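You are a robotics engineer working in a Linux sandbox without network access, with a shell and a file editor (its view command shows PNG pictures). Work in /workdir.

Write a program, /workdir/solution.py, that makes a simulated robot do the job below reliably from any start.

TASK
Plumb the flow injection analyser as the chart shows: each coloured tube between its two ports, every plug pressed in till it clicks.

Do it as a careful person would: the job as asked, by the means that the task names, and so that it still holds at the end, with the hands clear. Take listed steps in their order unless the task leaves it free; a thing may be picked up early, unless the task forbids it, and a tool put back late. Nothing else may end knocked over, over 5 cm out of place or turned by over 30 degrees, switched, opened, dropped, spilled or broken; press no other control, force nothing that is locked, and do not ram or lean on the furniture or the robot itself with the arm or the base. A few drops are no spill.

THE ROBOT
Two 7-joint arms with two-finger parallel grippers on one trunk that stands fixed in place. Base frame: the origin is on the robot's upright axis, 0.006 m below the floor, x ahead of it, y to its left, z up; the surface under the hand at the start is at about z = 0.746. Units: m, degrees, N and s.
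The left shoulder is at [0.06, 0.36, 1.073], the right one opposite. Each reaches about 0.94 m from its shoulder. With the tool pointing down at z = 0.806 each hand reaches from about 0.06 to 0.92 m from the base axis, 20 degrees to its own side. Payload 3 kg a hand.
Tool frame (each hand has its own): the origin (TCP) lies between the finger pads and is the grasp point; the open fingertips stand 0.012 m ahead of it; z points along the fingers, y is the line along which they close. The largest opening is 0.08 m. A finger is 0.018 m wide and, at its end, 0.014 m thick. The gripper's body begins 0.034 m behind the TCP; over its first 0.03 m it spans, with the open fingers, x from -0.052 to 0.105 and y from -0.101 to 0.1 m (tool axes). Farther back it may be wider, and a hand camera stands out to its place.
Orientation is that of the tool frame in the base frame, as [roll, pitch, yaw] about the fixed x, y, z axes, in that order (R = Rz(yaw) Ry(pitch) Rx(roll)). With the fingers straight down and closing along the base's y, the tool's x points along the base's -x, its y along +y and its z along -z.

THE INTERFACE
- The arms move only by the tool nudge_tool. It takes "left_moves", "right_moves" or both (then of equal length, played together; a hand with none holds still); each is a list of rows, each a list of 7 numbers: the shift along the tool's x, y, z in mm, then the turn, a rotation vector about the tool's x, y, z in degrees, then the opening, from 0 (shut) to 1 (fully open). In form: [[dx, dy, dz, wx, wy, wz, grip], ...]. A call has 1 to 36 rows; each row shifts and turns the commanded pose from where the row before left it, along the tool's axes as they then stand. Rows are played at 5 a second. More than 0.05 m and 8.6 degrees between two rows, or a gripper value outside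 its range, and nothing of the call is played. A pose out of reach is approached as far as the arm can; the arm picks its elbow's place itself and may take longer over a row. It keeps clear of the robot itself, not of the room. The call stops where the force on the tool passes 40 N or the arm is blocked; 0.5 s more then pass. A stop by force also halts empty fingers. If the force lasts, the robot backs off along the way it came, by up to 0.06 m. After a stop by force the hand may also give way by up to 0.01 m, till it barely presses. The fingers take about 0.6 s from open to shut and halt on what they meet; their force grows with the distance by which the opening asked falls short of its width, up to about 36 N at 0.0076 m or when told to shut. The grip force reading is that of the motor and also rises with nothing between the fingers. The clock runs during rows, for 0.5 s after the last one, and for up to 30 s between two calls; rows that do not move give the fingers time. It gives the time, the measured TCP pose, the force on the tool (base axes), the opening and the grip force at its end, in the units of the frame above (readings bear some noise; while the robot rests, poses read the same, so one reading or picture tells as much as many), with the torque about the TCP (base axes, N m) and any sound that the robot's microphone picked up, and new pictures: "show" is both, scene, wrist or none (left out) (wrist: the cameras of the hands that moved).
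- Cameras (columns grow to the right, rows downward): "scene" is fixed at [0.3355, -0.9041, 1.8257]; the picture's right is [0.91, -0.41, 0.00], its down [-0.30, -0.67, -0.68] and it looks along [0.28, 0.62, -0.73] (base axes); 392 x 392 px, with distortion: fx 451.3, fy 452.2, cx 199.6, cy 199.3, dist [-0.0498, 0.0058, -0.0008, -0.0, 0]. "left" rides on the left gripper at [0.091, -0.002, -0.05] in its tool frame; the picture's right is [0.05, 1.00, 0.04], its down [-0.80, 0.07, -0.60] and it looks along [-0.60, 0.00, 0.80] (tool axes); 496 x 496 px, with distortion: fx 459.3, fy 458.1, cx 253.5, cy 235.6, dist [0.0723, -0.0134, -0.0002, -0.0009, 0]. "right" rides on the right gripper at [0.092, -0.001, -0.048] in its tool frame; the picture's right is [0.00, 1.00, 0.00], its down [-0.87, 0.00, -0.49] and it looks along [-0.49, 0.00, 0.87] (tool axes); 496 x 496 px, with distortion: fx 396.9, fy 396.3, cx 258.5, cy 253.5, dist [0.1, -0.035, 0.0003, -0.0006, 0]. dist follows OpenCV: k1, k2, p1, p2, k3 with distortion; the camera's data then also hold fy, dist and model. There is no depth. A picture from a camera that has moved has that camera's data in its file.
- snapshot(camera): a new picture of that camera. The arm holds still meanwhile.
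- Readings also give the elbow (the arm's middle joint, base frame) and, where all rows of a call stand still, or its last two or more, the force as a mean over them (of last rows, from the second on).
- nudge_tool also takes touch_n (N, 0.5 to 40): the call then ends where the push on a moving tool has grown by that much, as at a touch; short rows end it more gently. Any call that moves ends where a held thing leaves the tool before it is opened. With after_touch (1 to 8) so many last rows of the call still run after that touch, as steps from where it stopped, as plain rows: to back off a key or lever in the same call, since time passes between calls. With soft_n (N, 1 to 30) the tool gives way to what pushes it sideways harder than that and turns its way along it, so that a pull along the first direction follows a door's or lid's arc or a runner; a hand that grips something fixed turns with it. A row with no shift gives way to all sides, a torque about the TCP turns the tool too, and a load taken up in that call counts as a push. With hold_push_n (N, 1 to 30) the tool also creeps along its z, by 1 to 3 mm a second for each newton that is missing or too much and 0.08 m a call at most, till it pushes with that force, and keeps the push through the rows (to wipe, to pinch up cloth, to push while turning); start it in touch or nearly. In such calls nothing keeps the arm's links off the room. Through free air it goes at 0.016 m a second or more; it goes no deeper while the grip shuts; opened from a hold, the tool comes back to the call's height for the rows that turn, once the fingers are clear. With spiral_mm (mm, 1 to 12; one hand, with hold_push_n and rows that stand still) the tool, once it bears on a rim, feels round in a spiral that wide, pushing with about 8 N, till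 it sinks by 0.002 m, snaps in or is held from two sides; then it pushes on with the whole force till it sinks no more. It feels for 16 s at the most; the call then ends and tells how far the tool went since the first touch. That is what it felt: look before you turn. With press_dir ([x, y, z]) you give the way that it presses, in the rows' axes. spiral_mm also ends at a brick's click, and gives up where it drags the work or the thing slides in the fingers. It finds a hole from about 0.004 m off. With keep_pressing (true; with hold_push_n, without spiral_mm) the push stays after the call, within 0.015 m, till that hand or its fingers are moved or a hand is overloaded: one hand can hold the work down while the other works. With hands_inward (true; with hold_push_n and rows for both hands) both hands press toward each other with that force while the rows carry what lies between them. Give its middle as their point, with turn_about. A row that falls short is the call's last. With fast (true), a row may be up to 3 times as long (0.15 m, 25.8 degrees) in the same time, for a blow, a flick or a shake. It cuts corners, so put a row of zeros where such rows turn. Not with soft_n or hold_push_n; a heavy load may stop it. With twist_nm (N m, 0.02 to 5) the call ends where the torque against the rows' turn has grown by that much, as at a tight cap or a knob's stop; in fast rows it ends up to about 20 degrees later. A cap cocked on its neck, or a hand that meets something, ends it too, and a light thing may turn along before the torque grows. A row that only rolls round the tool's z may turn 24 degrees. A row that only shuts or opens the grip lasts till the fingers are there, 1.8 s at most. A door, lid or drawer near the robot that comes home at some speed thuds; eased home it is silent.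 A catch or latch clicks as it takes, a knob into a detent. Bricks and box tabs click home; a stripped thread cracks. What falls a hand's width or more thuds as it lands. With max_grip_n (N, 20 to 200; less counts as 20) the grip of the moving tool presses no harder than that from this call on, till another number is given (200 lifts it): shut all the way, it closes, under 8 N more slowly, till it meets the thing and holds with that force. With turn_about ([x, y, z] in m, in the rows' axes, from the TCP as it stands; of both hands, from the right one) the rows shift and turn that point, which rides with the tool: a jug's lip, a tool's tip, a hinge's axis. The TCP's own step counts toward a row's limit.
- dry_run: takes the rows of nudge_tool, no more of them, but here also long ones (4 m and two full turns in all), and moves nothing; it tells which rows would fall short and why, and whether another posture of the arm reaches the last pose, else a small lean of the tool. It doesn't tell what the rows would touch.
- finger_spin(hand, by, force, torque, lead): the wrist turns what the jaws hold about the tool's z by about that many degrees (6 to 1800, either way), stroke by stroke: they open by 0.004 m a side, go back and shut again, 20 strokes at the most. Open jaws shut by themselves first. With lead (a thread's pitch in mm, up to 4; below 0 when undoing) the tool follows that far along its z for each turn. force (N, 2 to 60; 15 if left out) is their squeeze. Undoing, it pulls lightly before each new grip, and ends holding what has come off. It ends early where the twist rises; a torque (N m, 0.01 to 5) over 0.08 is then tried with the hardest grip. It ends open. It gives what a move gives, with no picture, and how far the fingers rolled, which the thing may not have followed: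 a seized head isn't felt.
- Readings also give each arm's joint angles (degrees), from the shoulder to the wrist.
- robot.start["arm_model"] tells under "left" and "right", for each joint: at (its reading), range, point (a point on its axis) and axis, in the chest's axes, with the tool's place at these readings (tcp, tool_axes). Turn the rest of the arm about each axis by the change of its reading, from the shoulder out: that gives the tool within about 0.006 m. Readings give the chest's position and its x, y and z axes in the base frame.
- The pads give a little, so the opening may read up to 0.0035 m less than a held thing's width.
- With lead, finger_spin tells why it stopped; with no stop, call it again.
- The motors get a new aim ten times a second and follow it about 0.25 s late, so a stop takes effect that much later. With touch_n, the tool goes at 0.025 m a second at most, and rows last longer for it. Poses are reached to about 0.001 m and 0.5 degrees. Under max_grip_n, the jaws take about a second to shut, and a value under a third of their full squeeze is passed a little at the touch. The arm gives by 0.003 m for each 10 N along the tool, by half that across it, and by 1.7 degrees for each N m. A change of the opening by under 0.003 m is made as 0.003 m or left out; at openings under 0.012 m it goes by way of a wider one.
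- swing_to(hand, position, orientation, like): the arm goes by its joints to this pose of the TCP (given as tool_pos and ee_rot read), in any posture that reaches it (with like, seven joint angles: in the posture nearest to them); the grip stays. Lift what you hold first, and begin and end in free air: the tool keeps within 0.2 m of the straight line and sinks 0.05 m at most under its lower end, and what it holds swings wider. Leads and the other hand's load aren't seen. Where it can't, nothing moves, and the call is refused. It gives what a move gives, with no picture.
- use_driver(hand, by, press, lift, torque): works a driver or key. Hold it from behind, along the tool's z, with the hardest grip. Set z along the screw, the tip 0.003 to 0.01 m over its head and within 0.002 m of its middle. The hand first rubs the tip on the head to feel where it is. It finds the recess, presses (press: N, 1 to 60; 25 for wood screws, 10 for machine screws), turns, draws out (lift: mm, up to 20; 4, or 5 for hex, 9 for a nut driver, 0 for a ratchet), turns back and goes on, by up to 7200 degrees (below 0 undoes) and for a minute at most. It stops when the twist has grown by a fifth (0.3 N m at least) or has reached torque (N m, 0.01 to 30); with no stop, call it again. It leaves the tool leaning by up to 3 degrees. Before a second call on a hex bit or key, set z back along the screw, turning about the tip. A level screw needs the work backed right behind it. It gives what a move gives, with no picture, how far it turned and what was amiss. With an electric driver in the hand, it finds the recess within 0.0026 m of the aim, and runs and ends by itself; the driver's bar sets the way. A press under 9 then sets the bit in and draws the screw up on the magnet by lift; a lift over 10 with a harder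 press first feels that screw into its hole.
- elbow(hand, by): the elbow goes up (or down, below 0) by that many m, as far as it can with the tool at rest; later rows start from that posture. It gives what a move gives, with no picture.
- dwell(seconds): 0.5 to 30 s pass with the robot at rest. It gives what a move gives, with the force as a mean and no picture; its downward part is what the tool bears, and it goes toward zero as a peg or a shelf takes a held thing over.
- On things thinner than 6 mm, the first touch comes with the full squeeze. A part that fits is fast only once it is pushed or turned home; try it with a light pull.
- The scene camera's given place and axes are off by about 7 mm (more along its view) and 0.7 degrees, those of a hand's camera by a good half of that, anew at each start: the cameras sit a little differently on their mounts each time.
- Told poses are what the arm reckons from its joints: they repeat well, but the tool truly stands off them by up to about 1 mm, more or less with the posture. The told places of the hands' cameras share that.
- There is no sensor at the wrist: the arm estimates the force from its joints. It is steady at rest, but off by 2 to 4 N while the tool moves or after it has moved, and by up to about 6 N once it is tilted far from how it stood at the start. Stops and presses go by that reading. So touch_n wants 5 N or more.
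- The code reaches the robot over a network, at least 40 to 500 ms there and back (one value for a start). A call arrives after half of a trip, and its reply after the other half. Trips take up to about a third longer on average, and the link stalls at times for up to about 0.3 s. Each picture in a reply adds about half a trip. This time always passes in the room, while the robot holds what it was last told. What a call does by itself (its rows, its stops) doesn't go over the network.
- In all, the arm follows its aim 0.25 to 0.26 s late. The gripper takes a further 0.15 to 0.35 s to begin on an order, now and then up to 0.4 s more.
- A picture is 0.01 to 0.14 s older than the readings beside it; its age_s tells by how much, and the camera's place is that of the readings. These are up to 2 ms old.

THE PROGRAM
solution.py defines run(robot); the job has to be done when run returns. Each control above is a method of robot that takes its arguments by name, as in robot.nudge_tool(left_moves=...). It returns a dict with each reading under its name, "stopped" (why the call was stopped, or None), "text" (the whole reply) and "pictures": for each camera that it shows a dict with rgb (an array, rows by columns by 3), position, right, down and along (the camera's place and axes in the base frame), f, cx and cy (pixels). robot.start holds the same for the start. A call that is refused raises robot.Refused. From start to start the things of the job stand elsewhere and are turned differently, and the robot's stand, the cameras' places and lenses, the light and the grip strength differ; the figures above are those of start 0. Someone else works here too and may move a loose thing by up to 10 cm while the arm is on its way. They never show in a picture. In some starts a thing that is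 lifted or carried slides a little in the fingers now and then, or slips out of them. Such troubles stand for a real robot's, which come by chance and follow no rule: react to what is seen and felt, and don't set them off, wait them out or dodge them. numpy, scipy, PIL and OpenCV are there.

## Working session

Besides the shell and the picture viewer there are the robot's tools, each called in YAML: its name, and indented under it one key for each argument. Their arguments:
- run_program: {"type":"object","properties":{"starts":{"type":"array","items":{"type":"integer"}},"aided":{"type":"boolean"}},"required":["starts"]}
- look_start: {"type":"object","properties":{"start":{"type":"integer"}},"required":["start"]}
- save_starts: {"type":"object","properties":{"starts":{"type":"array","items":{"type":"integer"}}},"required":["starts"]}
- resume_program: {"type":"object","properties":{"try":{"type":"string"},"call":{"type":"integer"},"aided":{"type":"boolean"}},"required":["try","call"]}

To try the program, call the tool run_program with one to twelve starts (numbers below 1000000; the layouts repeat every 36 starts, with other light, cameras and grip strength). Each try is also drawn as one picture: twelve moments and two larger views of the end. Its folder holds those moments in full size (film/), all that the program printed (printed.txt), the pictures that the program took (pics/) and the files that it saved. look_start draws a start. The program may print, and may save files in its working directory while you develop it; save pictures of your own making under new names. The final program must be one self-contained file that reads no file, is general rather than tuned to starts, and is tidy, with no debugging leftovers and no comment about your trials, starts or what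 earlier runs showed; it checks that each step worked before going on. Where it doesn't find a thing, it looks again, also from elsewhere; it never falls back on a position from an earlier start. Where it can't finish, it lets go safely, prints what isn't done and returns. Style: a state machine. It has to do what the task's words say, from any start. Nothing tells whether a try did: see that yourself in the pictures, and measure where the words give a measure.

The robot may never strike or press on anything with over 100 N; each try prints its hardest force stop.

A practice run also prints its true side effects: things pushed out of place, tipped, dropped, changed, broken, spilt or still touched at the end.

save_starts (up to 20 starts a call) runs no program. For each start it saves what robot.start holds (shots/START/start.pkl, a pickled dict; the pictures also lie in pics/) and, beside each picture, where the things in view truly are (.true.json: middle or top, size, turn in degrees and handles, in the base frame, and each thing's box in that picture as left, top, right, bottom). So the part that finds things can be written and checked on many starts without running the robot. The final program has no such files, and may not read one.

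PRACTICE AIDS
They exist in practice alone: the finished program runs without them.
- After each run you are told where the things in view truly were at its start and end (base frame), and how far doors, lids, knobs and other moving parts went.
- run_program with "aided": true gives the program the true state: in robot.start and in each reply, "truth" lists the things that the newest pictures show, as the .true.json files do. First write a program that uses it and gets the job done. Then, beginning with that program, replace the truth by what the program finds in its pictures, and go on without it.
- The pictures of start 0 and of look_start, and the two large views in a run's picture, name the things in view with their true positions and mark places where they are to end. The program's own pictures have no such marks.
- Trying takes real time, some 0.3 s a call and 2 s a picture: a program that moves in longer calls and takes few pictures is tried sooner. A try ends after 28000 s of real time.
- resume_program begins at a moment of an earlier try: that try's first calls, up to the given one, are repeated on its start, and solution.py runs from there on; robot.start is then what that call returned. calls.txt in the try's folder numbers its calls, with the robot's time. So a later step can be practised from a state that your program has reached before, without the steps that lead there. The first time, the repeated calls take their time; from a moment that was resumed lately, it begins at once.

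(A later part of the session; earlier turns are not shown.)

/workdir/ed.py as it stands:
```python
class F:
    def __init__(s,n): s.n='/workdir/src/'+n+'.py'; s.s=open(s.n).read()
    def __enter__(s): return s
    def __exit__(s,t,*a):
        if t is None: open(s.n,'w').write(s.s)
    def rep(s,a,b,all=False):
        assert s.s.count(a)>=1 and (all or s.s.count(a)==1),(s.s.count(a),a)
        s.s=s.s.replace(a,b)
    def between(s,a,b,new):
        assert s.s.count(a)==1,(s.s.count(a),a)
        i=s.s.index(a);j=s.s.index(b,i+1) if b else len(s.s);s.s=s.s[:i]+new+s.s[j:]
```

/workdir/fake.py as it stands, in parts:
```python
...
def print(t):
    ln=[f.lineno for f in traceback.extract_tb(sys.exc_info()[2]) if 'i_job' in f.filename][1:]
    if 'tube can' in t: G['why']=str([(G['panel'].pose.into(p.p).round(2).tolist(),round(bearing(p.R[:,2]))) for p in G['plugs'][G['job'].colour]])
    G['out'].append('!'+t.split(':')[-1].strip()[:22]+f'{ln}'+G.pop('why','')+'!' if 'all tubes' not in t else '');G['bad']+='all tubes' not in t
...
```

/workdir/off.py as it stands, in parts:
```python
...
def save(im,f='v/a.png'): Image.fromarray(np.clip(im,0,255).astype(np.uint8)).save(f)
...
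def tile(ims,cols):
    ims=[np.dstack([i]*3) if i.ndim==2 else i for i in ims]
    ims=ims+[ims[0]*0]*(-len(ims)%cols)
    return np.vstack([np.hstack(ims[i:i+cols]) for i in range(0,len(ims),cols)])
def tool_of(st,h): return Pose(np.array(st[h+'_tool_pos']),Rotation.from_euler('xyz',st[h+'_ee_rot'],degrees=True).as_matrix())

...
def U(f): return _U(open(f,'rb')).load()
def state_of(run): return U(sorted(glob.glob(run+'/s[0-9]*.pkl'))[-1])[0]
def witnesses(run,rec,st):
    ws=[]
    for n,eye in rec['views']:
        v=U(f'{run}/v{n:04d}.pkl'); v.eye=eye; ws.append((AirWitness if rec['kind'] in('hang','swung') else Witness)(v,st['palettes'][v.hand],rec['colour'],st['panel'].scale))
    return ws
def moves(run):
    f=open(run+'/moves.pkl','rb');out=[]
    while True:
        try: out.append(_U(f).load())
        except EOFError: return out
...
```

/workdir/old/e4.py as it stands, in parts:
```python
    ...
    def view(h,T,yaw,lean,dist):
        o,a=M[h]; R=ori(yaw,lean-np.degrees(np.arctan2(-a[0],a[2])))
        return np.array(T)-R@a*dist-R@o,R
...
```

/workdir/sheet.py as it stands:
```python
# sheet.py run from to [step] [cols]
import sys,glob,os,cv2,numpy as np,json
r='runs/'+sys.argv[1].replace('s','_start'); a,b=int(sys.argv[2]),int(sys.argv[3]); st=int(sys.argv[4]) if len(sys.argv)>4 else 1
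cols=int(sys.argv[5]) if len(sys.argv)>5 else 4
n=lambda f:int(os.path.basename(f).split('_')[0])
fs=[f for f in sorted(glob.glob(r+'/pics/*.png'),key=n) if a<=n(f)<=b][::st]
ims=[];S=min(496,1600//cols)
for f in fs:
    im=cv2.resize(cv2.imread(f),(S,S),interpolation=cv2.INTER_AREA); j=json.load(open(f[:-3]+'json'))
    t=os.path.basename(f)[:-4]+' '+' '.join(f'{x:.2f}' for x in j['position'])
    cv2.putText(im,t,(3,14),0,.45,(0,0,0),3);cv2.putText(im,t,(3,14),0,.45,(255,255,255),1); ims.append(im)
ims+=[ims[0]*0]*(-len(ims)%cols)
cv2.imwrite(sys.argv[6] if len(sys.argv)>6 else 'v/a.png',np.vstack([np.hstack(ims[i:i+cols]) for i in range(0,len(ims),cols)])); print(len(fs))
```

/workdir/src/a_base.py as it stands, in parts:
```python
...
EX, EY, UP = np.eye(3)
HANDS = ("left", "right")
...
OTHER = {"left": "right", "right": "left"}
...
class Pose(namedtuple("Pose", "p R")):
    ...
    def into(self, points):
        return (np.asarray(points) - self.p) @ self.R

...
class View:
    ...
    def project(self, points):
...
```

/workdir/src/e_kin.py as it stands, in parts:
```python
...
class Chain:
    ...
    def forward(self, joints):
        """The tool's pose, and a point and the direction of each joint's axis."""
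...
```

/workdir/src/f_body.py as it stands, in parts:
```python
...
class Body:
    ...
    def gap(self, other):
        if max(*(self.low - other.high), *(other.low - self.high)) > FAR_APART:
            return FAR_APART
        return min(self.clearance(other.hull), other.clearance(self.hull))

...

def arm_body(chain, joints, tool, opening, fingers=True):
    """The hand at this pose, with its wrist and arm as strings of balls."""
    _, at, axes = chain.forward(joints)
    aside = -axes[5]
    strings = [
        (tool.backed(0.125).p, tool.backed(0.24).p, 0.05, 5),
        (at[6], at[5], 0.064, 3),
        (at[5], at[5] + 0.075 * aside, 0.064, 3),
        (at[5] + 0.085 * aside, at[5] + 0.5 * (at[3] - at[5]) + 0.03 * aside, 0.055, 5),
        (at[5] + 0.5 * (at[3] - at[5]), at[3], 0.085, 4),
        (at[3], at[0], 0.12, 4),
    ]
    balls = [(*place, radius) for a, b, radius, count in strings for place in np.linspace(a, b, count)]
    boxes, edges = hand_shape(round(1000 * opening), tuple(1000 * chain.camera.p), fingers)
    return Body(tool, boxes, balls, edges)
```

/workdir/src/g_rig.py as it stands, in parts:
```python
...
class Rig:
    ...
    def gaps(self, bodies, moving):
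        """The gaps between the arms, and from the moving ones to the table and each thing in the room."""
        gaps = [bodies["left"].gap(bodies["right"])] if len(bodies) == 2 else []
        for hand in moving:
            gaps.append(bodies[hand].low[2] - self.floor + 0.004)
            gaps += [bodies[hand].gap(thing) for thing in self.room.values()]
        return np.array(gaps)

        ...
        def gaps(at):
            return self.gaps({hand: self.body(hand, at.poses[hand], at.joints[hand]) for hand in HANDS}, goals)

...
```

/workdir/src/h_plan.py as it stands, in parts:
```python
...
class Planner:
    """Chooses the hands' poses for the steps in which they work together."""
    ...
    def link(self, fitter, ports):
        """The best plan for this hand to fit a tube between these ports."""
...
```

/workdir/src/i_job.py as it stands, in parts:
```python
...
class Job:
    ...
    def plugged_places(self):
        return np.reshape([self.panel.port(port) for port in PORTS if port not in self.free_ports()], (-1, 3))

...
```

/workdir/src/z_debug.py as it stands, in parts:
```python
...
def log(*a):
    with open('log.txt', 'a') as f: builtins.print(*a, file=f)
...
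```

View /workdir/v/a.png

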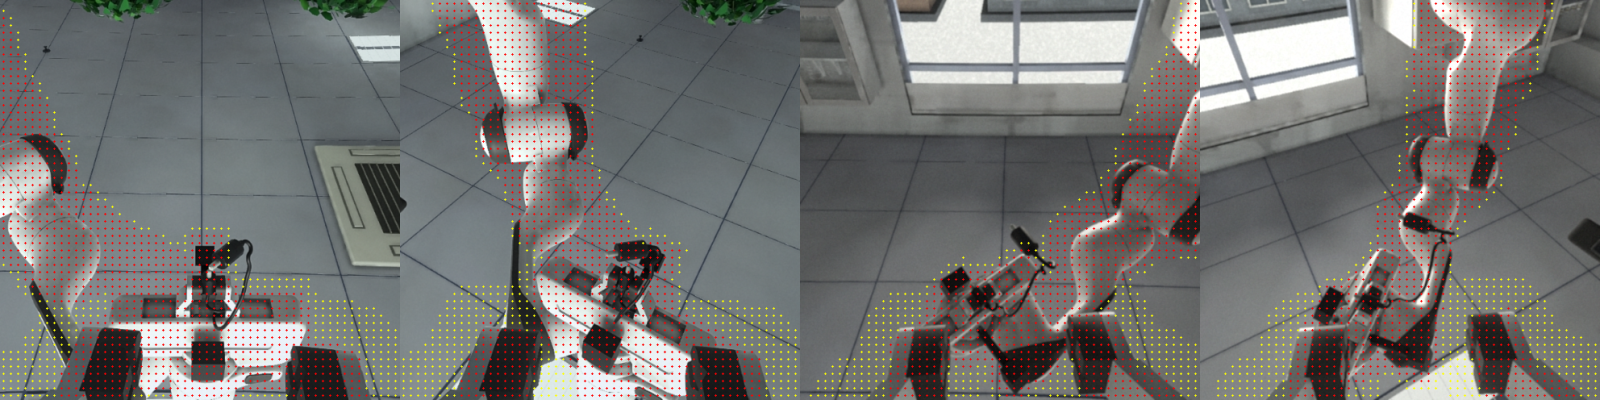

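```bash
cd /workdir && python - <<'EOF'
exec(open('off.py').read())
run='runs/027_start60';F=U(run+'/fits.pkl');st=state_of(run);ims=[]
for i in (170,122,225):
  for w in witnesses(run,F[i],st)[1:]:
    s=w.view.state;ch=st['rig'].chains;h=OTHER[w.view.hand]
    b=arm_body(ch[h],np.radians(s[h+'_joint angles']),tool_of(s,h),s[h+'_width']);print(h,s[h+'_joint angles'],ch[h].forward(np.radians(s[h+'_joint angles']))[2][5])
    im=w.view.rgb.copy()
    for k,x in enumerate(b.balls[5:20]):
        cv2.circle(im,tuple(w.view.project(x[:3]).astype(int).tolist()),int(x[3]*w.view.focal[0]/w.view.eye.into(x[:3])[2]),(255,0,0) if 6<=k<11 else (0,255,0),1)
    ims.append(im)
save(tile(ims,3))
EOF
python sheet.py 027s64 553 620 1 4 v/b.png
```

```text
right [26.2, 0.5, 16.1, 93.5, -3.8, 89.3, -47.3] [-0.6751  0.735  -0.0637]
left [24.4, 0.5, 17.9, 93.6, -3.8, 89.3, -47.4] [0.6751 0.735  0.0634]
left [-1.2, -1.5, 34.3, 97.2, 20.8, 86.9, 81.3] [ 0.4822  0.8076 -0.3394]
14
```

View /workdir/v/a.png

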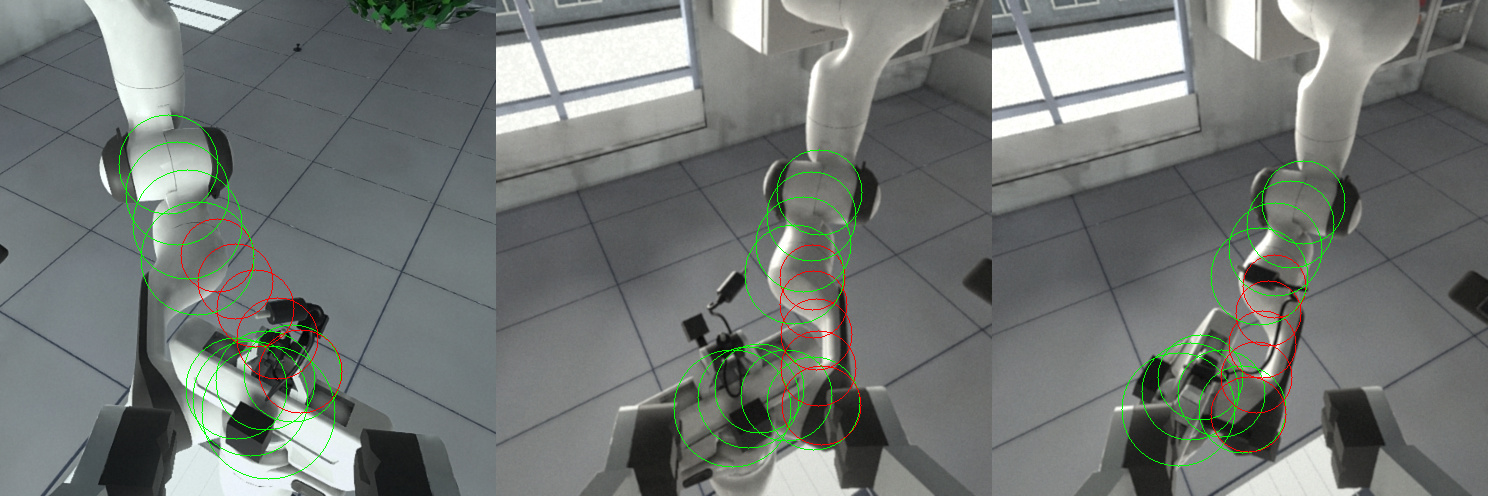

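View /workdir/v/b.png

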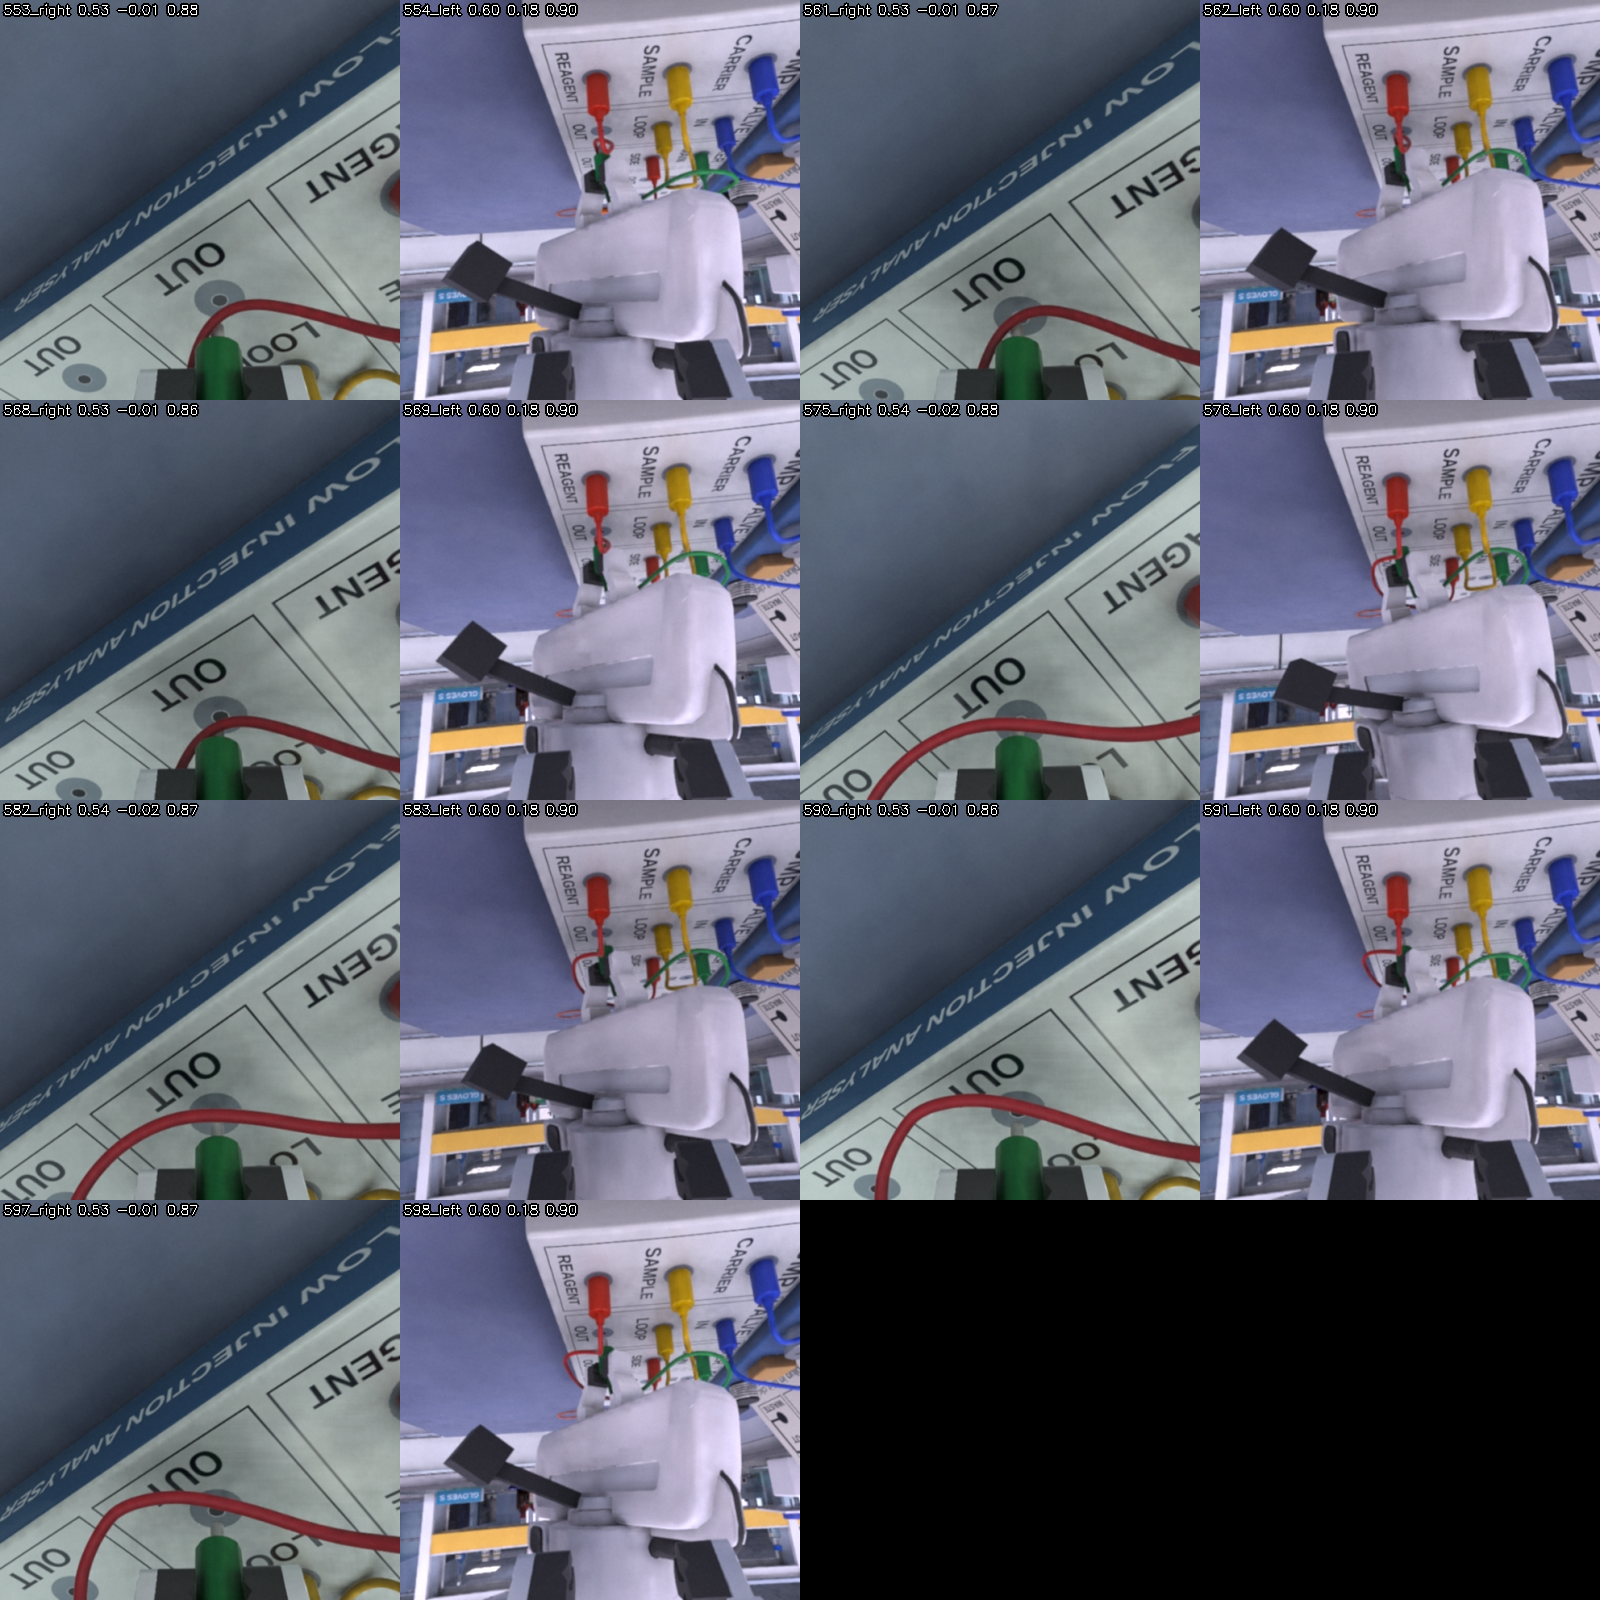

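```bash
cd /workdir && cat src/h_plan.py src/g_rig.py; cat fs.sh; cat t_gap.py | head -30
```

```text
# ---------------------------------------------------------------- the room

BACK_OF_TABLE, BOTTLE_HEIGHT = 0.85, 0.21


def analyser_parts(panel):
    parts = {
        "housing": [(-0.085, -0.18, -0.046), (0.085, 0.18, -0.004)],
        "bar": [(0.085, -0.18, -0.046), (0.145, 0.18, 0.009)],
        "modules": [(0.095, -0.17, 0.0), (0.14, 0.165, 0.036)],
        "pump": [(0.096, 0.12, 0.0), (0.137, 0.161, 0.044)],
    }
    return {name: Body.block(panel.pose, *panel.scale * np.array(box)) for name, box in parts.items()}


def find_standing(view, table, known):
    """A wall in front of the unknown things, such as bottles, that this view shows at the back of the table."""
    grid = level_grid((BACK_OF_TABLE, 1.12), (-0.8, 0.8), table, 0.004)
    broad = np.log(cv2.medianBlur(view.sample(grid).astype(np.uint8), 13) + np.float32(12))
    edges = ndimage.morphological_gradient(broad, (4, 4, 1)).max(-1) > 0.22
    unseen = ~view.shows(grid)
    for body in (*view.bodies, *known):
        unseen |= body.hides(view.eye.p, grid.reshape(-1, 3)).reshape(unseen.shape)
    edges &= ~ndimage.maximum_filter(unseen, 9)
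    patches = ndimage.label(edges)[0]
    edges &= np.bincount(patches.ravel())[patches] > 45
    strips = zip(np.array_split(grid, 80, axis=1), np.array_split(edges, 80, axis=1))
    boxes = [(strip[there].min(0) - [0.012, 0.012, 0], strip[there].max(0) + [0.08, 0.012, BOTTLE_HEIGHT])
             for strip, there in strips if there.any()]
    return Body(Pose(np.zeros(3), np.eye(3)), boxes, edges=boxes)


# ---------------------------------------------------------------- grips and plans

# A grip is the tool's pose in the plug's frame. Its slant tips the tool toward its camera.
Hold = namedtuple("Hold", "kind grip hang")
Seat = namedtuple("Seat", "port yaw slant")
Plan = namedtuple("Plan", "cost fitter helper seats")

SPREAD_APART = 12.0  # the helper's slant over the fitter's, which keeps the two hands apart
RUN_UP = 0.13  # how far behind an offered plug the fitter begins
TUBE_LENGTH = 0.215  # how far a plug hangs under the hand that holds the other
TETHER = 0.15  # how far apart a tube's plugs may be carried


def rear_grip(slant):
    """From behind, in line with the plug."""
    back = 0.0045 + 0.006 * abs(np.sin(np.radians(slant)))
    return Pose(-back * UP, turn(EY, -slant)).backed(0.0055)


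def cross_grip(along, slant, depth=0.006):
    """Across the plug, this far toward its tip, with the camera on the tip's side."""
    return Pose(along * UP, turn(EY, -90 - slant)).backed(depth)


def front_grip(slant, scale):
    return cross_grip(BODY_HALF * scale + 0.002 + 0.003 * np.sin(np.radians(slant)), slant, 0.005)


def slant_of(grip):
    """The slant of a grip across the plug."""
    return float(np.degrees(np.arctan2(-grip.R[2, 2], grip.R[2, 0])))


def outlet(hold):
    """The side, in the tool's axes, on which the tube leaves the fingers."""
    return EX if hold.grip.R[2, 0] < -0.5 else -EX


def levelled(plug):
    return Pose(plug.p, frame(plug.R[:, 2] * [1, 1, 0], UP))


class Planner:
    """Chooses the hands' poses for the steps in which they work together."""

    def __init__(self, rig, panel):
        self.rig, self.panel = rig, panel
        ahead = np.clip(panel.pose.p[0] - 0.18, 0.45, 0.53)
        self.clearing = np.array([ahead, 0.0, panel.table + 0.38])  # free air in front of the analyser

    def seated(self, port, yaw):
        """The pose of a plug that is home in this port."""
        return Pose(self.panel.port(port) + UP * BODY_HALF * self.panel.scale, fingers_down(yaw))

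    def seat(self, fitter, port, facing, coming=None):
        """The best way to stand over a port, with the tube leaving the hand toward `facing`.

        A turn from the yaw `coming` twists the tube, so it costs too.
        """
        options = []
        for off in range(-90, 91, 15):
            yaw = self.rig.chains[fitter].yaw(self.seated(port, facing + off))
            cost = (off / 45) ** 2 + (0.0 if coming is None else abs(yaw - coming) / 150)
            options += [(cost + abs(slant) / 6, Seat(port, yaw, slant)) for slant in (0, 8, -8, 14, -14, 20, -20)]
        return self.rig.cheapest(options, lambda seat: self.rig.strain(
            {fitter: self.seated(port, seat.yaw).then(rear_grip(seat.slant))}))

    def blindness(self, fitter, pressing, watching):
        """The cost of a helper's camera that misses the port, or looks along the same line as the fitter's."""
        chains = self.rig.chains
        own, other = pressing.then(chains[fitter].camera), watching.then(chains[OTHER[fitter]].camera)
        port = pressing.p - 0.02 * UP
        in_line = np.cos(np.radians(bearing(own.p - port) - bearing(other.p - port))) ** 6
        seen = other.into([port, port + 0.04 * UP])
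        return 1.5 * in_line + 10 * max(0.0, np.abs(seen[:, :2] / seen[:, 2:]).max() - 0.42)

    def meeting(self, fitter, helper_grip, slant, port=None, pressing=None):
        """The best (plug, helper) poses for a handover: in the clearing, or beside the tube's first port.

        With `pressing`, the helper also waits and watches there while the fitter stands at that pose.
        """
        helper, side = OTHER[fitter], SIDE[fitter]
        options = []
        for off, tilt, roll in itertools.product((0, -20, 20, -40), (58, 48, 68), (20, 0, 35)):
            yaw = side * (90 + off)
            place = self.clearing if port is None else self.panel.port(port) - 0.1 * heading(yaw) + 0.125 * UP
            plug = Pose(place, fingers_down(yaw, -tilt - slant))
            waiting = plug.turned(UP, -side * roll).then(helper_grip)
            cost = abs(off) / 40 + abs(tilt - 58) / 20 + abs(roll - 20) / 40
            options.append((cost + (self.blindness(fitter, pressing, waiting) if pressing else 0.0), (plug, waiting)))

        def strain(option):
            plug, waiting = option
            taking = plug.then(rear_grip(slant))
            cost = self.rig.strain({fitter: taking, helper: waiting}, fingers=False)
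            if cost < np.inf:
                cost += 0.3 * self.rig.strain({fitter: taking.backed(RUN_UP)})
            if pressing and cost < np.inf:
                cost += max(self.rig.strain({fitter: pressing.shifted(UP * lift), helper: waiting})
                            for lift in (0.01, 0.07, 0.13))
            return cost

        return self.rig.cheapest(options, strain)

    def lookout(self, fitter, pressing):
        """The best pose from which the free helper watches the fitter press."""
        rig, helper = self.rig, OTHER[fitter]
        options = []
        for off, lean, distance in itertools.product(range(-60, 21, 20), (76, 66, 56), (0.21, 0.25, 0.3, 0.36)):
            pose = rig.aimed(helper, pressing.p + 0.04 * UP, SIDE[fitter] * (90 + off), lean, distance)
            cost = abs(off + 20) / 80 + (76 - lean) / 15 + 15 * (distance - 0.21)
            options.append((cost + self.blindness(fitter, pressing, pose), pose))
        return rig.cheapest(options, lambda pose: max(
            rig.strain({fitter: pressing.shifted([0, -0.012 * SIDE[fitter], lift]), helper: pose})
            for lift in (0.02, 0.11)))

    def link(self, fitter, ports):
        """The best plan for this hand to fit a tube between these ports."""
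        best, side = Plan(np.inf, fitter, OTHER[fitter], None), SIDE[fitter]
        for one, two in (ports, ports[::-1]):
            places = np.array([self.panel.port(one), self.panel.port(two)])
            if norm(places[:, :2] - self.rig.chains[fitter].points[0, :2]).max() > 0.86:
                continue
            cost_one, first = self.seat(fitter, one, -75 * side)
            cost_two, second = self.seat(fitter, two, bearing(places[0] - places[1]), 90 * side)
            if cost_one + cost_two < best.cost:
                grip = front_grip(max(second.slant, 0) + SPREAD_APART, self.panel.scale)
                pressing = self.seated(one, first.yaw).then(rear_grip(first.slant))
                cost = cost_one + cost_two + self.meeting(fitter, grip, second.slant, one, pressing)[0]
                best = min(best, best._replace(cost=cost, seats=(first, second)), key=lambda plan: plan.cost)
        return best


# ---------------------------------------------------------------- the robot


class Setback(Exception):
    """A step did not go as planned; the state machine takes stock and goes on."""


FAST, STEADY, SLOW, CREEP = 0.04, 0.018, 0.008, 0.001  # metres a row
SHUT, AJAR, WIDE = 0.0, 0.021, 0.03  # openings round a plug
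TURN_A_ROW, ROWS_A_CALL = 8.0, 36
DRIFT = np.radians(12)  # how far a joint may stray from the planned posture

# Where the hands are, and how their arms stand there.
Stance = namedtuple("Stance", "poses joints")


class Rig:
    """The robot's readings and moves. Every move is first checked against the room and the other arm."""

    def __init__(self, robot):
        self.robot = robot
        self.reply = start = robot.start
        chest = Pose(np.array(start["chest position"]), np.array(start["chest axes"]).T)
        self.fixes = {hand: np.zeros(6) for hand in HANDS}
        self.chains = {}
        for hand in HANDS:
            camera = self.pose(hand).inverse().then(View(start["pictures"][hand], hand, self.fixes[hand]).eye)
            self.chains[hand] = Chain(start["arm_model"][hand], chest, SIDE[hand], camera)
        self.asked = {hand: min(self.width(hand), FULL_OPENING) for hand in HANDS}
        self.floor, self.room = TABLE_GUESS, {}
        self.clicks = self.pops = 0
        self.chance, self.whim = np.random.default_rng(0), 0.0

    # ------------------------------------------------------------ readings

    def call(self, control, **arguments):
        try:
            self.reply = getattr(self.robot, control)(**arguments)
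        except self.robot.Refused as refusal:
            raise Setback(f"refused: {refusal}") from refusal
        sounds = [line for line in self.reply["text"].splitlines() if line.startswith("heard")]
        self.clicks += any("snap" in line or "click" in line for line in sounds)
        self.pops += any("pop" in line for line in sounds)
        return self.reply["stopped"]

    def pose(self, hand):
        axes = Rotation.from_euler("xyz", self.reply[f"{hand}_ee_rot"], degrees=True).as_matrix()
        return Pose(np.array(self.reply[f"{hand}_tool_pos"], float), axes)

    def joints(self, hand):
        return np.radians(self.reply[f"{hand}_joint angles"])

    def stance(self):
        return Stance(*({hand: reading(hand) for hand in HANDS} for reading in (self.pose, self.joints)))

    def width(self, hand):
        return float(self.reply[f"{hand}_width"])

    def force(self, hand):
        return np.array(self.reply[f"{hand}_ft_force"], float)

    def look(self, hand):
        bodies = [arm_body(self.chains[each], self.joints(each), self.pose(each), self.width(each)) for each in HANDS]
        return View(self.robot.snapshot(camera=hand)["pictures"][hand], hand, self.fixes[hand], bodies)

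    def aimed(self, hand, target, yaw, lean, distance):
        """The tool's pose from which its camera looks at the target, leaning this far from plumb."""
        camera = self.chains[hand].camera
        R = fingers_down(yaw, lean - angle_between(camera.R[:, 2], UP))
        return Pose(np.asarray(target) - R @ (camera.p + distance * camera.R[:, 2]), R)

    # ------------------------------------------------------------ foresight

    def body(self, hand, pose, joints):
        return arm_body(self.chains[hand], joints, pose, max(self.width(hand), self.asked[hand]))

    def gaps(self, bodies, moving):
        """The gaps between the arms, and from the moving ones to the table and each thing in the room."""
        gaps = [bodies["left"].gap(bodies["right"])] if len(bodies) == 2 else []
        for hand in moving:
            gaps.append(bodies[hand].low[2] - self.floor + 0.004)
            gaps += [bodies[hand].gap(thing) for thing in self.room.values()]
        return np.array(gaps)

    def strain(self, poses, opening=AJAR, fingers=True):
        """How awkward it is to hold one hand or both at these poses; infinite if it can't be done."""
        cost, bodies = 0.0, {}
        for hand, pose in poses.items():
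            chain = self.chains[hand]
            joints = chain.reach(pose)
            if joints is None or chain.ease(joints) < 5:
                return np.inf
            cost += (max(0.0, 24 - chain.ease(joints)) / 10) ** 3
            bodies[hand] = arm_body(chain, joints, pose, opening, fingers)
        gaps = self.gaps(bodies, poses)
        if gaps.min() < 0.003:
            return np.inf
        gaps[0] -= 0.008 * (len(poses) == 2)
        return cost + float(np.sum((np.maximum(0.011 - gaps, 0) / 0.008) ** 2))

    def cheapest(self, options, strain):
        """The (cost, option) with the least sum of its own cost and its strain; (inf, None) if none works.

        After a setback some whim is added to the costs, so that a step is not tried twice in the same way.
        """
        best = (np.inf, None)
        options = [(cost + self.whim * self.chance.random(), option) for cost, option in options]
        for cost, option in sorted(options, key=lambda pair: pair[0]):
            if cost >= best[0] - 0.2:
                break
            best = min(best, (cost + strain(option), option), key=lambda pair: pair[0])
        return best

    def paths(self, poses, goals, pace):
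        """Each moving hand's pose at every row on the straight way to its goal."""
        rows = 1.0
        for hand, goal in goals.items():
            way = self.chains[hand].way(poses[hand], goal, np.linspace(0, 1, 17))
            turning = 16 * max(norm(a.step_to(b)[3:]) for a, b in zip(way, way[1:]))
            rows = max(rows, norm(goal.p - poses[hand].p) / pace, turning / TURN_A_ROW)
        # Speeding up over four rows, one period of a hanging tube, leaves it without swing.
        speed = np.convolve(np.ones(int(np.ceil(rows))), np.ones(4 if pace > SLOW else 1))
        parts = np.cumsum([0, *speed]) / speed.sum()
        return {hand: self.chains[hand].way(poses[hand], goal, parts) for hand, goal in goals.items()}

    def foresee(self, stance, goals, pace, allowed=None):
        """The stance after a straight move; None unless it keeps its margin, or as much of it as its ends do."""
        paths = self.paths(stance.poses, goals, pace)
        stances = [stance]
        for row in list(zip(*paths.values()))[1:]:
            poses, joints = map(dict, stances[-1])
            for hand, pose in zip(paths, row):
                chain = self.chains[hand]
                solved = chain.solve(pose, joints[hand])
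                if solved is None or np.abs(solved - joints[hand]).max() > 0.5:
                    return None
                if chain.ease(solved) < min(0.0, chain.ease(stance.joints[hand]) - 3.0):
                    return None
                poses[hand], joints[hand] = pose, solved
            if allowed and not allowed(poses):
                return None
            stances.append(Stance(poses, joints))

        def gaps(at):
            return self.gaps({hand: self.body(hand, at.poses[hand], at.joints[hand]) for hand in HANDS}, goals)

        first, last = gaps(stance), gaps(stances[-1])
        least = np.minimum(np.clip(last, 0.0, pace / 2), first) - 0.0015
        return stances[-1] if all(last >= least) and all(all(gaps(at) >= least) for at in stances[1:-1]) else None

    def settled(self, stance):
        """The same poses, with those elbows upright again that have strayed and have room to come back."""
        bodies = {hand: self.body(hand, stance.poses[hand], stance.joints[hand]) for hand in HANDS}
        joints = dict(stance.joints)
        for hand, pose in stance.poses.items():
            upright = self.chains[hand].reach(pose)
            if upright is not None and np.abs(upright - joints[hand]).max() > DRIFT:
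                tidied = {**bodies, hand: self.body(hand, pose, upright)}
                if all(self.gaps(tidied, [hand]) > np.minimum(self.gaps(bodies, [hand]) - 0.002, 0.005)):
                    bodies, joints[hand] = tidied, upright
        return Stance(stance.poses, joints)

    def varied(self, via, ends, size):
        """A random stop near this one: shifted by about `size`, and turned part way to an end or upright."""
        stop, common = {}, self.chance.normal(size=3)
        for hand, pose in via.items():
            chain = self.chains[hand]
            shift = size * (0.6 * common + self.chance.random() * (self.chance.normal(size=3) + SIDE[hand] * EY))
            others = [*(end[hand] for end in ends), Pose(pose.p, fingers_down(chain.yaw(pose)))]
            pose, = chain.way(pose, others[self.chance.integers(3)], min(1.0, 12 * size * self.chance.random()))
            stop[hand] = pose.shifted(shift).at_height(via[hand].p[2] + 0.6 * abs(shift[2]))
        return stop

    def find_way(self, vias, goals, allowed):
        """Stops near these vias through which the hands get to their goals."""
        for least in (0.0, 0.02, 0.04, 0.06, 0.09, 0.12):
            stance, stops = self.stance(), []
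            for via in vias:
                for size in least + np.linspace(0, 0.1, 20):
                    stop = self.varied(via, (stance.poses, goals), size)
                    there = self.foresee(stance, stop, FAST, allowed)
                    there = there and self.settled(there)
                    if there and via is not vias[-1]:
                        stance, stops = there, [*stops, stop]
                        break
                    if there and self.foresee(there, goals, FAST, allowed):
                        return [*stops, stop, goals]
        raise Setback("no clear way")

    # ------------------------------------------------------------ moves

    def play(self, steps, **options):
        """Sends each hand's steps as rows; gives why they were stopped, if they were."""
        moves = {f"{hand}_moves": [[*map(float, step), self.asked[hand] / FULL_OPENING] for step in rows]
                 for hand, rows in steps.items()}
        for first in range(0, max(map(len, moves.values())), ROWS_A_CALL):
            part = {name: rows[first:first + ROWS_A_CALL] for name, rows in moves.items()}
            stopped = self.call("nudge_tool", **part, **options)
            if stopped:
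                return stopped
        return None

    def jaws(self, hand, opening):
        self.asked[hand] = opening
        self.play({hand: [np.zeros(6)]})

    def shift(self, hand, by, pace, **options):
        """A short, straight and unchecked move, for work in contact."""
        count = max(1, round(norm(by) / pace))
        pose = self.pose(hand)
        return self.play({hand: [pose.step_to(pose.shifted(by / count))] * count}, **options)

    def follow(self, goals, pace, **options):
        paths = self.paths(self.stance().poses, goals, pace)
        stopped = self.play({hand: [a.step_to(b) for a, b in zip(path, path[1:])] for hand, path in paths.items()},
                            **options)
        if stopped:
            raise Setback(stopped)
        if any(norm(self.pose(hand).p - goal.p) > 0.015 for hand, goal in goals.items()):
            raise Setback("an arm fell short")

    def settle(self):
        """Brings strayed elbows back, in swings so short that the tools stay in place."""
        for hand, upright in self.settled(self.stance()).joints.items():
            pose, joints = self.pose(hand), self.joints(hand)
            angles = Rotation.from_matrix(pose.R).as_euler("xyz", degrees=True).tolist()
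            swings = int(np.ceil(np.abs(upright - joints).max() / (2 * DRIFT)))
            with contextlib.suppress(Setback):
                for like in np.degrees(np.linspace(joints, upright, swings + 1)[1:]):
                    self.call("swing_to", hand=hand, position=pose.p.tolist(), orientation=angles, like=like.tolist())

    def go(self, *choices, pace=STEADY, **options):
        """Moves straight to the first of these goals, each for one hand or both, to which the way is clear."""
        for goals in choices:
            if self.foresee(self.stance(), goals, pace):
                return self.follow(goals, pace, **options)
        raise Setback("no straight way")

    def move(self, hand, pose, pace=SLOW, **options):
        self.go({hand: pose}, pace=pace, **options)

    def travel(self, goals, height=0.0, vias=None, allowed=None):
        """Takes the hands to their goals by any clear way: near these vias, or else at least this high."""
        if vias is None:
            vias = [{hand: poses[hand].at_height(max(poses[hand].p[2], height)) for hand in goals}
                    for poses in (self.stance().poses, goals)]
        for stop in self.find_way(vias, goals, allowed):
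            if any(np.abs(self.pose(hand).step_to(pose)).max() > 3 for hand, pose in stop.items()):
                self.follow(stop, FAST)
            self.settle()


./fk.sh "$@" > /dev/null; for f in v/f1.txt v/f2.txt; do python - $f <<'P'
import sys,re
s=None
for l in open(sys.argv[1]):
    if 'sim' in l: s=l.split()[0]; d=re.findall(r"'dev': (\d+)",l); (int(d[0])>15 or 'badswing' in l) and print(l.strip())
    elif 'Error' in l or 'File' in l: print(l.rstrip())
    else:
        for m in re.finditer(r'(\S+ +\S+ +\S+ +)?![^!]*!',l):
            if 'has turned' not in m.group(0): print(s,l.split()[0],m.group(0)[:140])
P
done | head -${N:-40}
from off import *
def nums(s): return np.array([float(x) for x in re.findall(r'-?\d+\.?\d*',s)])
rows=[]
for run in sorted(glob.glob('runs/'+sys.argv[1])):
    rig=state_of(run)['rig'];last={}
    for h in HANDS:
        if hasattr(rig,'mounts'): rig.chains[h].camera=rig.mounts[h]
    for blk in open(run+'/log.txt').read().split('\n#'):
        ls=[l for l in blk.split('\n') if ' yaw ' in l]
        for l in ls: last['left' if l[5]=='l' else 'right']=(np.radians(nums(l.split('q[')[1].split(']')[0])),nums(l.split(']')[0]))
        if len(last)<2 or not ls: continue
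        B=[arm_body(rig.chains[h],q,Pose(p,rig.chains[h].forward(q)[0].R),.02,False) for h in HANDS for q,p in [last[h]]]
        d=cdist(B[0].balls[:,:3],B[1].balls[:,:3]);g=d-B[0].balls[:,3:]-B[1].balls[:,3]
        head=blk.split('\n')[0]
        w=min(g[5:8,:8].min(),g[:8,5:8].min())
        rows.append((round(w*1000),round(1000*g[5:8,5:8].min()),round(1000*g[:5,:5].min()),round(1000*g.min()),tuple(map(int,np.unravel_index(g.argmin(),g.shape))),run[14:],head.split()[0],'other arm' in head))
for r in rows:
    if r[-1] or r[5:7]==('7','#566'): print(r)
print();seen=set()
for r in sorted(rows,key=lambda r:r[0]):
    k=(r[5],int(r[6])//30)
    if k not in seen and len(seen)<14: seen.add(k);print(r)
```

```bash
cd /workdir && grep -l "other arm" runs/02*/log.txt; grep -h -c "fell short" runs/02*/log.txt | tr '\n' ' '; sed -n 1,30p src/e_kin.py; cat > t_mir.py <<'EOF'
exec(open('off.py').read())
src=open('src/f_body.py').read();src=src[src.index('def arm_body'):]
src=re.sub(r'aside = .*','aside = -axes[5] * (np.sign(chain.points[0][1]) if MIR else 1)',src);exec(src)
rows=[]
for run in sorted(glob.glob('runs/02[0367]*')):
    rig=state_of(run)['rig']
    for n,a,steps,b,r in moves(run):
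        if max(len(s) for s in steps.values())<4: continue
        g=[]
        for MIR in (0,1):
            B={h:arm_body(rig.chains[h],b[h][1],b[h][0],.02,False) for h in HANDS}
            g+=[B['left'].gap(B['right']),rig.gaps(B,HANDS)[1:].min()]
        rows.append((*np.round(1000*np.array(g),1).tolist(),run[5:],n))
print(len(rows));R=np.array([r[:4] for r in rows]);print(np.percentile(R,[0,.1,1,5],axis=0))
print('closer arms:',sum(r[2]<r[0]-1 and r[2]<19 for r in rows),sorted([r for r in rows if r[2]<r[0]-1],key=lambda r:r[2])[:12])
print('farther arms:',sum(r[2]>r[0]+1 and r[0]<19 for r in rows))
print('closer room:',sorted([r for r in rows if r[3]<r[1]-1],key=lambda r:r[3])[:6])
EOF
time python t_mir.py
```

```text
0 0 0 0 0 1 0 0 0 0 0 0 0 0 0 0 0 0 0 0 0 0 0 0 0 0 0 0 0 0 0 0 0 0 0 0 0 0 # ---------------------------------------------------------------- arms

UPRIGHT_ELBOW = 8.0  # the third joint's angle in the posture that all plans assume


class Chain:
    """One arm's kinematics, to foresee which poses it reaches and how it stands there."""

    def __init__(self, model, chest, side, camera):
        self.side, self.camera = side, camera
        self.home = np.radians(model["at"])
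        self.low, self.high = np.radians(model["range"]).T
        self.points = chest.out(model["point"])
        self.axes = unit(np.array(model["axis"]) @ chest.R.T)
        self.cross = np.array([np.cross(np.eye(3), axis) for axis in self.axes])
        self.tool = Pose(chest.out(model["tcp"]), frame(*np.array(model["tool_axes"])[::-2] @ chest.R.T))

    def forward(self, joints):
        """The tool's pose, and a point and the direction of each joint's axis."""
        by = (joints - self.home)[:, None, None]
        turns = np.eye(3) + np.sin(by) * self.cross + (1 - np.cos(by)) * self.cross @ self.cross
        R, shift = np.eye(3), np.zeros(3)
        points, axes = np.empty((7, 3)), np.empty((7, 3))
        for i in range(7):
            points[i], axes[i] = R @ self.points[i] + shift, R @ self.axes[i]
            R = R @ turns[i]
            shift = points[i] - R @ self.points[i]
        return Pose(R @ self.tool.p + shift, R @ self.tool.R), points, axes

    def solve(self, pose, joints, tidy=False):
13602
[[-0.9     1.2    -6.2     1.2   ]
 [10.1202  4.9    -0.7798  4.9   ]
 [21.     10.6    10.3    10.6   ]
 [27.7    30.     22.705  30.    ]]
closer arms: 335 [(30.0, 30.0, -6.2, 30.0, '023_start49', 523), (30.0, 19.2, -5.0, 19.2, '027_start64', 484), (30.0, 30.0, -4.9, 30.0, '023_start40', 153), (30.0, 19.6, -4.7, 19.6, '020_start23', 824), (28.7, 19.2, -4.3, 19.2, '026_start61', 914), (30.0, 30.0, -4.1, 30.0, '023_start49', 522), (30.0, 30.0, -3.5, 30.0, '023_start40', 152), (30.0, 19.3, -3.4, 19.3, '027_start65', 700), (30.0, 20.1, -2.5, 20.1, '020_start20', 852), (30.0, 19.4, -2.3, 19.4, '026_start27', 653), (30.0, 16.9, -1.7, 16.9, '027_start63', 654), (30.0, 18.7, -1.4, 18.7, '020_start19', 683)]
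farther arms: 0
closer room: []
real	0m21.316s
user	0m19.703s
sys	0m0.088s
```

```bash
cd /workdir && grep -c "other arm" runs/0*/log.txt | grep -v ":0"; grep -h -m1 "other arm" runs/0*/log.txt | cut -c1-300 | head -3; cat > t_mir2.py <<'EOF'
exec(open('off.py').read())
src=open('src/f_body.py').read();src=src[src.index('def arm_body'):]
src=re.sub(r'aside = .*','aside = -axes[5] * (np.sign(chain.points[0][1]) if MIR else 1)',src);exec(src)
for run in sorted(glob.glob('runs/0*')):
    if not os.path.exists(run+'/moves.pkl'): continue
    ns={int(l.split()[0][1:]) for l in open(run+'/log.txt') if 'other arm' in l and l[0]=='#'}
    if not ns: continue
    rig=state_of(run)['rig']
    for n,a,steps,b,r in moves(run):
        if n in ns:
            g=[]
            for MIR in (0,1):
                B={h:arm_body(rig.chains[h],b[h][1],b[h][0],.02,False) for h in HANDS};g+=[round(1000*B['left'].gap(B['right']),1)]
            print(run,n,g)
ch=[]
for run in sorted(glob.glob('runs/02[0367]*')):
    st=state_of(run);pl=Planner(st['rig'],st['panel']);st['rig'].whim=0
    for c,ports in st['links'].items():
        g=[]
        for MIR in (0,1): g.append([round(pl.link(h,ports).cost,1) for h in HANDS])
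        ch.append((round(min(g[1])-min(g[0]),1),run[5:],c,np.array(g).tolist()))
print(len(ch),sum(c[0]>.1 for c in ch),sorted(ch)[::-1][:14])
EOF
time python t_mir2.py
```

```text
runs/008_start0/log.txt:7
runs/011_start20/log.txt:5
runs/011_start3/log.txt:2
runs/015_start14/log.txt:1
[59s t=33.7]  right [0.3927, -0.0046, 0.8266] [-178.3, -2.7, 31.8] F [-3.5, -23.3, 3.6] w 0.0283 0.0 ['right hand out of reach, approached as far as the arm can: row 18 (row 18: the arm would meet the other arm; short by 0.017 m and 8.0 degrees)'] [8, 20, 34, 140, -28, 22, -146]
#667 t=1187.1 [2378s] nudge_tool 2  ['right hand out of reach, approached as far as the arm can: row 1 (row 1: the arm would meet the other arm; short by 0.004 m and 0.0 degrees)', 'stops so far: 3']
#288 t=479.3 [980s] nudge_tool 9  ['left hand out of reach, approached as far as the arm can: row 7 (row 7: the arm would meet the other arm; short by 0.009 m and 0.0 degrees)']
runs/015_start14 250 [30.0, -10.4]
252 26 [(np.float64(0.7), '023_start47', 'purple', [[inf, 1.6], [inf, 2.3]]), (np.float64(0.6), '023_start47', 'black', [[inf, 1.9], [inf, 2.5]]), (np.float64(0.6), '020_start3', 'black', [[inf, 1.7], [inf, 2.3]]), (np.float64(0.5), '023_start40', 'black', [[inf, 1.8], [inf, 2.3]]), (np.float64(0.5), '020_start3', 'purple', [[inf, 1.4], [inf, 1.9]]), (np.float64(0.5), '020_start20', 'black', [[inf, 1.6], [inf, 2.1]]), (np.float64(0.4), '027_start64', 'purple', [[inf, 2.2], [inf, 2.6]]), (np.float64(0.4), '027_start32', 'purple', [[inf, 1.1], [inf, 1.5]]), (np.float64(0.4), '026_start32', 'purple', [[inf, 1.1], [inf, 1.5]]), (np.float64(0.4), '023_start40', 'orange', [[inf, 1.9], [inf, 2.3]]), (np.float64(0.4), '020_start20', 'purple', [[inf, 2.3], [inf, 2.7]]), (np.float64(0.3), '027_start65', 'purple', [[inf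, 1.6], [inf, 1.9]]), (np.float64(0.3), '020_start21', 'purple', [[inf, 2.5], [inf, 2.8]]), (np.float64(0.3), '020_start20', 'orange', [[inf, 2.3], [inf, 2.6]])]
real	2m37.716s
user	2m36.423s
sys	0m0.084s
```

```bash
cd /workdir && PYTHONPATH=. python - <<'EOF'
from ed import F
with F('d_plug') as f:
    f.rep("((0, 0), (0, 1)))) < 0.01 for","((0, 0), (0, 1)))) < 0 for")
with F('f_body') as f:
    f.rep("aside = -axes[5]\n","aside = -chain.side * axes[5]\n")
with F('h_plan') as f:
    f.rep('''    def __init__(self, rig, panel):
        self.rig, self.panel = rig, panel
''','''    def __init__(self, rig, panel, plugged):
        self.rig, self.panel, self.plugged = rig, panel, plugged
''')
    f.rep('''"""The cost of a helper's camera that misses the port, or looks along the same line as the fitter's."""''',
          '''"""The cost of a helper's camera that misses the port, or is in line with the fitter's or a seated plug."""''')
    f.rep('''        return 1.5 * in_line + 10 * max(''','''        hidden = cdist(np.linspace(port, other.p, 50), self.plugged + 0.03 * UP).min(initial=1.0) < 0.015
        return 1.5 * in_line + hidden + 10 * max(''')
with F('i_job') as f:
    f.rep("self.panel = self.planner = None","self.panel = None")
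    f.rep('''    def set_panel(self, panel):
        self.panel, self.planner, self.rig.floor = panel, Planner(self.rig, panel), panel.table
''','''    @property
    def planner(self):
        return Planner(self.rig, self.panel, self.plugged_places())

    def set_panel(self, panel):
        self.panel, self.rig.floor = panel, panel.table
''')
EOF
cat fk.sh; (python t_h2.py b '01[45]s*' '02*') > v/hb.txt 2>&1 &
timeout 560 python t_h2.py c '02[67]*'; wait; cat v/hb.txt
```

```text
#!/bin/bash
# fk.sh "startsA" "startsB" args
export OMP_NUM_THREADS=1; a=$1; b=$2; shift; shift
(timeout 560 python fake.py $a "$@" > v/f1.txt 2>&1 & timeout 560 python fake.py $b "$@" > v/f2.txt 2>&1; wait); cat v/f1.txt v/f2.txt | head -${N:-50}
026s30:68 green was 0.52 then 0.44 now (0.46, 19, 16, array([0.96, 0.7 ]))
171
027s60:101 black was 0.85 then 0.64 now (0.73, 1, 179, array([1.  , 0.98]))
027s60:122 black was 0.56 then 0.17 now (0.51, 138, 107, array([0.41, 0.6 ]))
027s60:126 black was 0.64 then -0.06 now (0.61, 140, 62, array([0.67, 0.97]))
027s60:130 black was 0.48 then 0.0 now (0.64, 132, 92, array([0.6 , 0.91]))
027s60:137 black was 0.61 then 0.43 now None
027s60:139 black was 0.7 then -0.06 now None
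027s60:143 black was 0.57 then 0.22 now None
027s60:150 black was 0.52 then -0.07 now (0.68, 79, 88, array([0.08, 0.27]))
027s60:154 black was 0.76 then 0.3 now (0.7, 92, 63, array([0.12, 0.36]))
027s60:158 black was 0.54 then 0.39 now (0.68, 83, 115, array([0.06, 0.39]))
027s60:170 black was 0.68 then 0.33 now (0.69, 37, 22, array([0.77, 0.2 ]))
027s60:174 black was 0.59 then 0.19 now (0.67, 94, 41, array([0.72, 0.29]))
027s60:191 black was 0.56 then 0.29 now (0.66, 102, 110, array([0.45, 0.6 ]))
027s60:195 black was 0.66 then 0.01 now (0.66, 103, 88, array([0.6 , 0.55]))
027s60:199 black was 0.67 then -0.03 now (0.65, 101, 89, array([0.6 , 0.64]))
027s60:205 black was 0.7 then 0.02 now (0.74, 131, 100, array([0.64, 0.85]))
027s60:218 black was 0.76 then 0.65 now (0.62, 1, 179, array([0.97, 0.65]))
111
```

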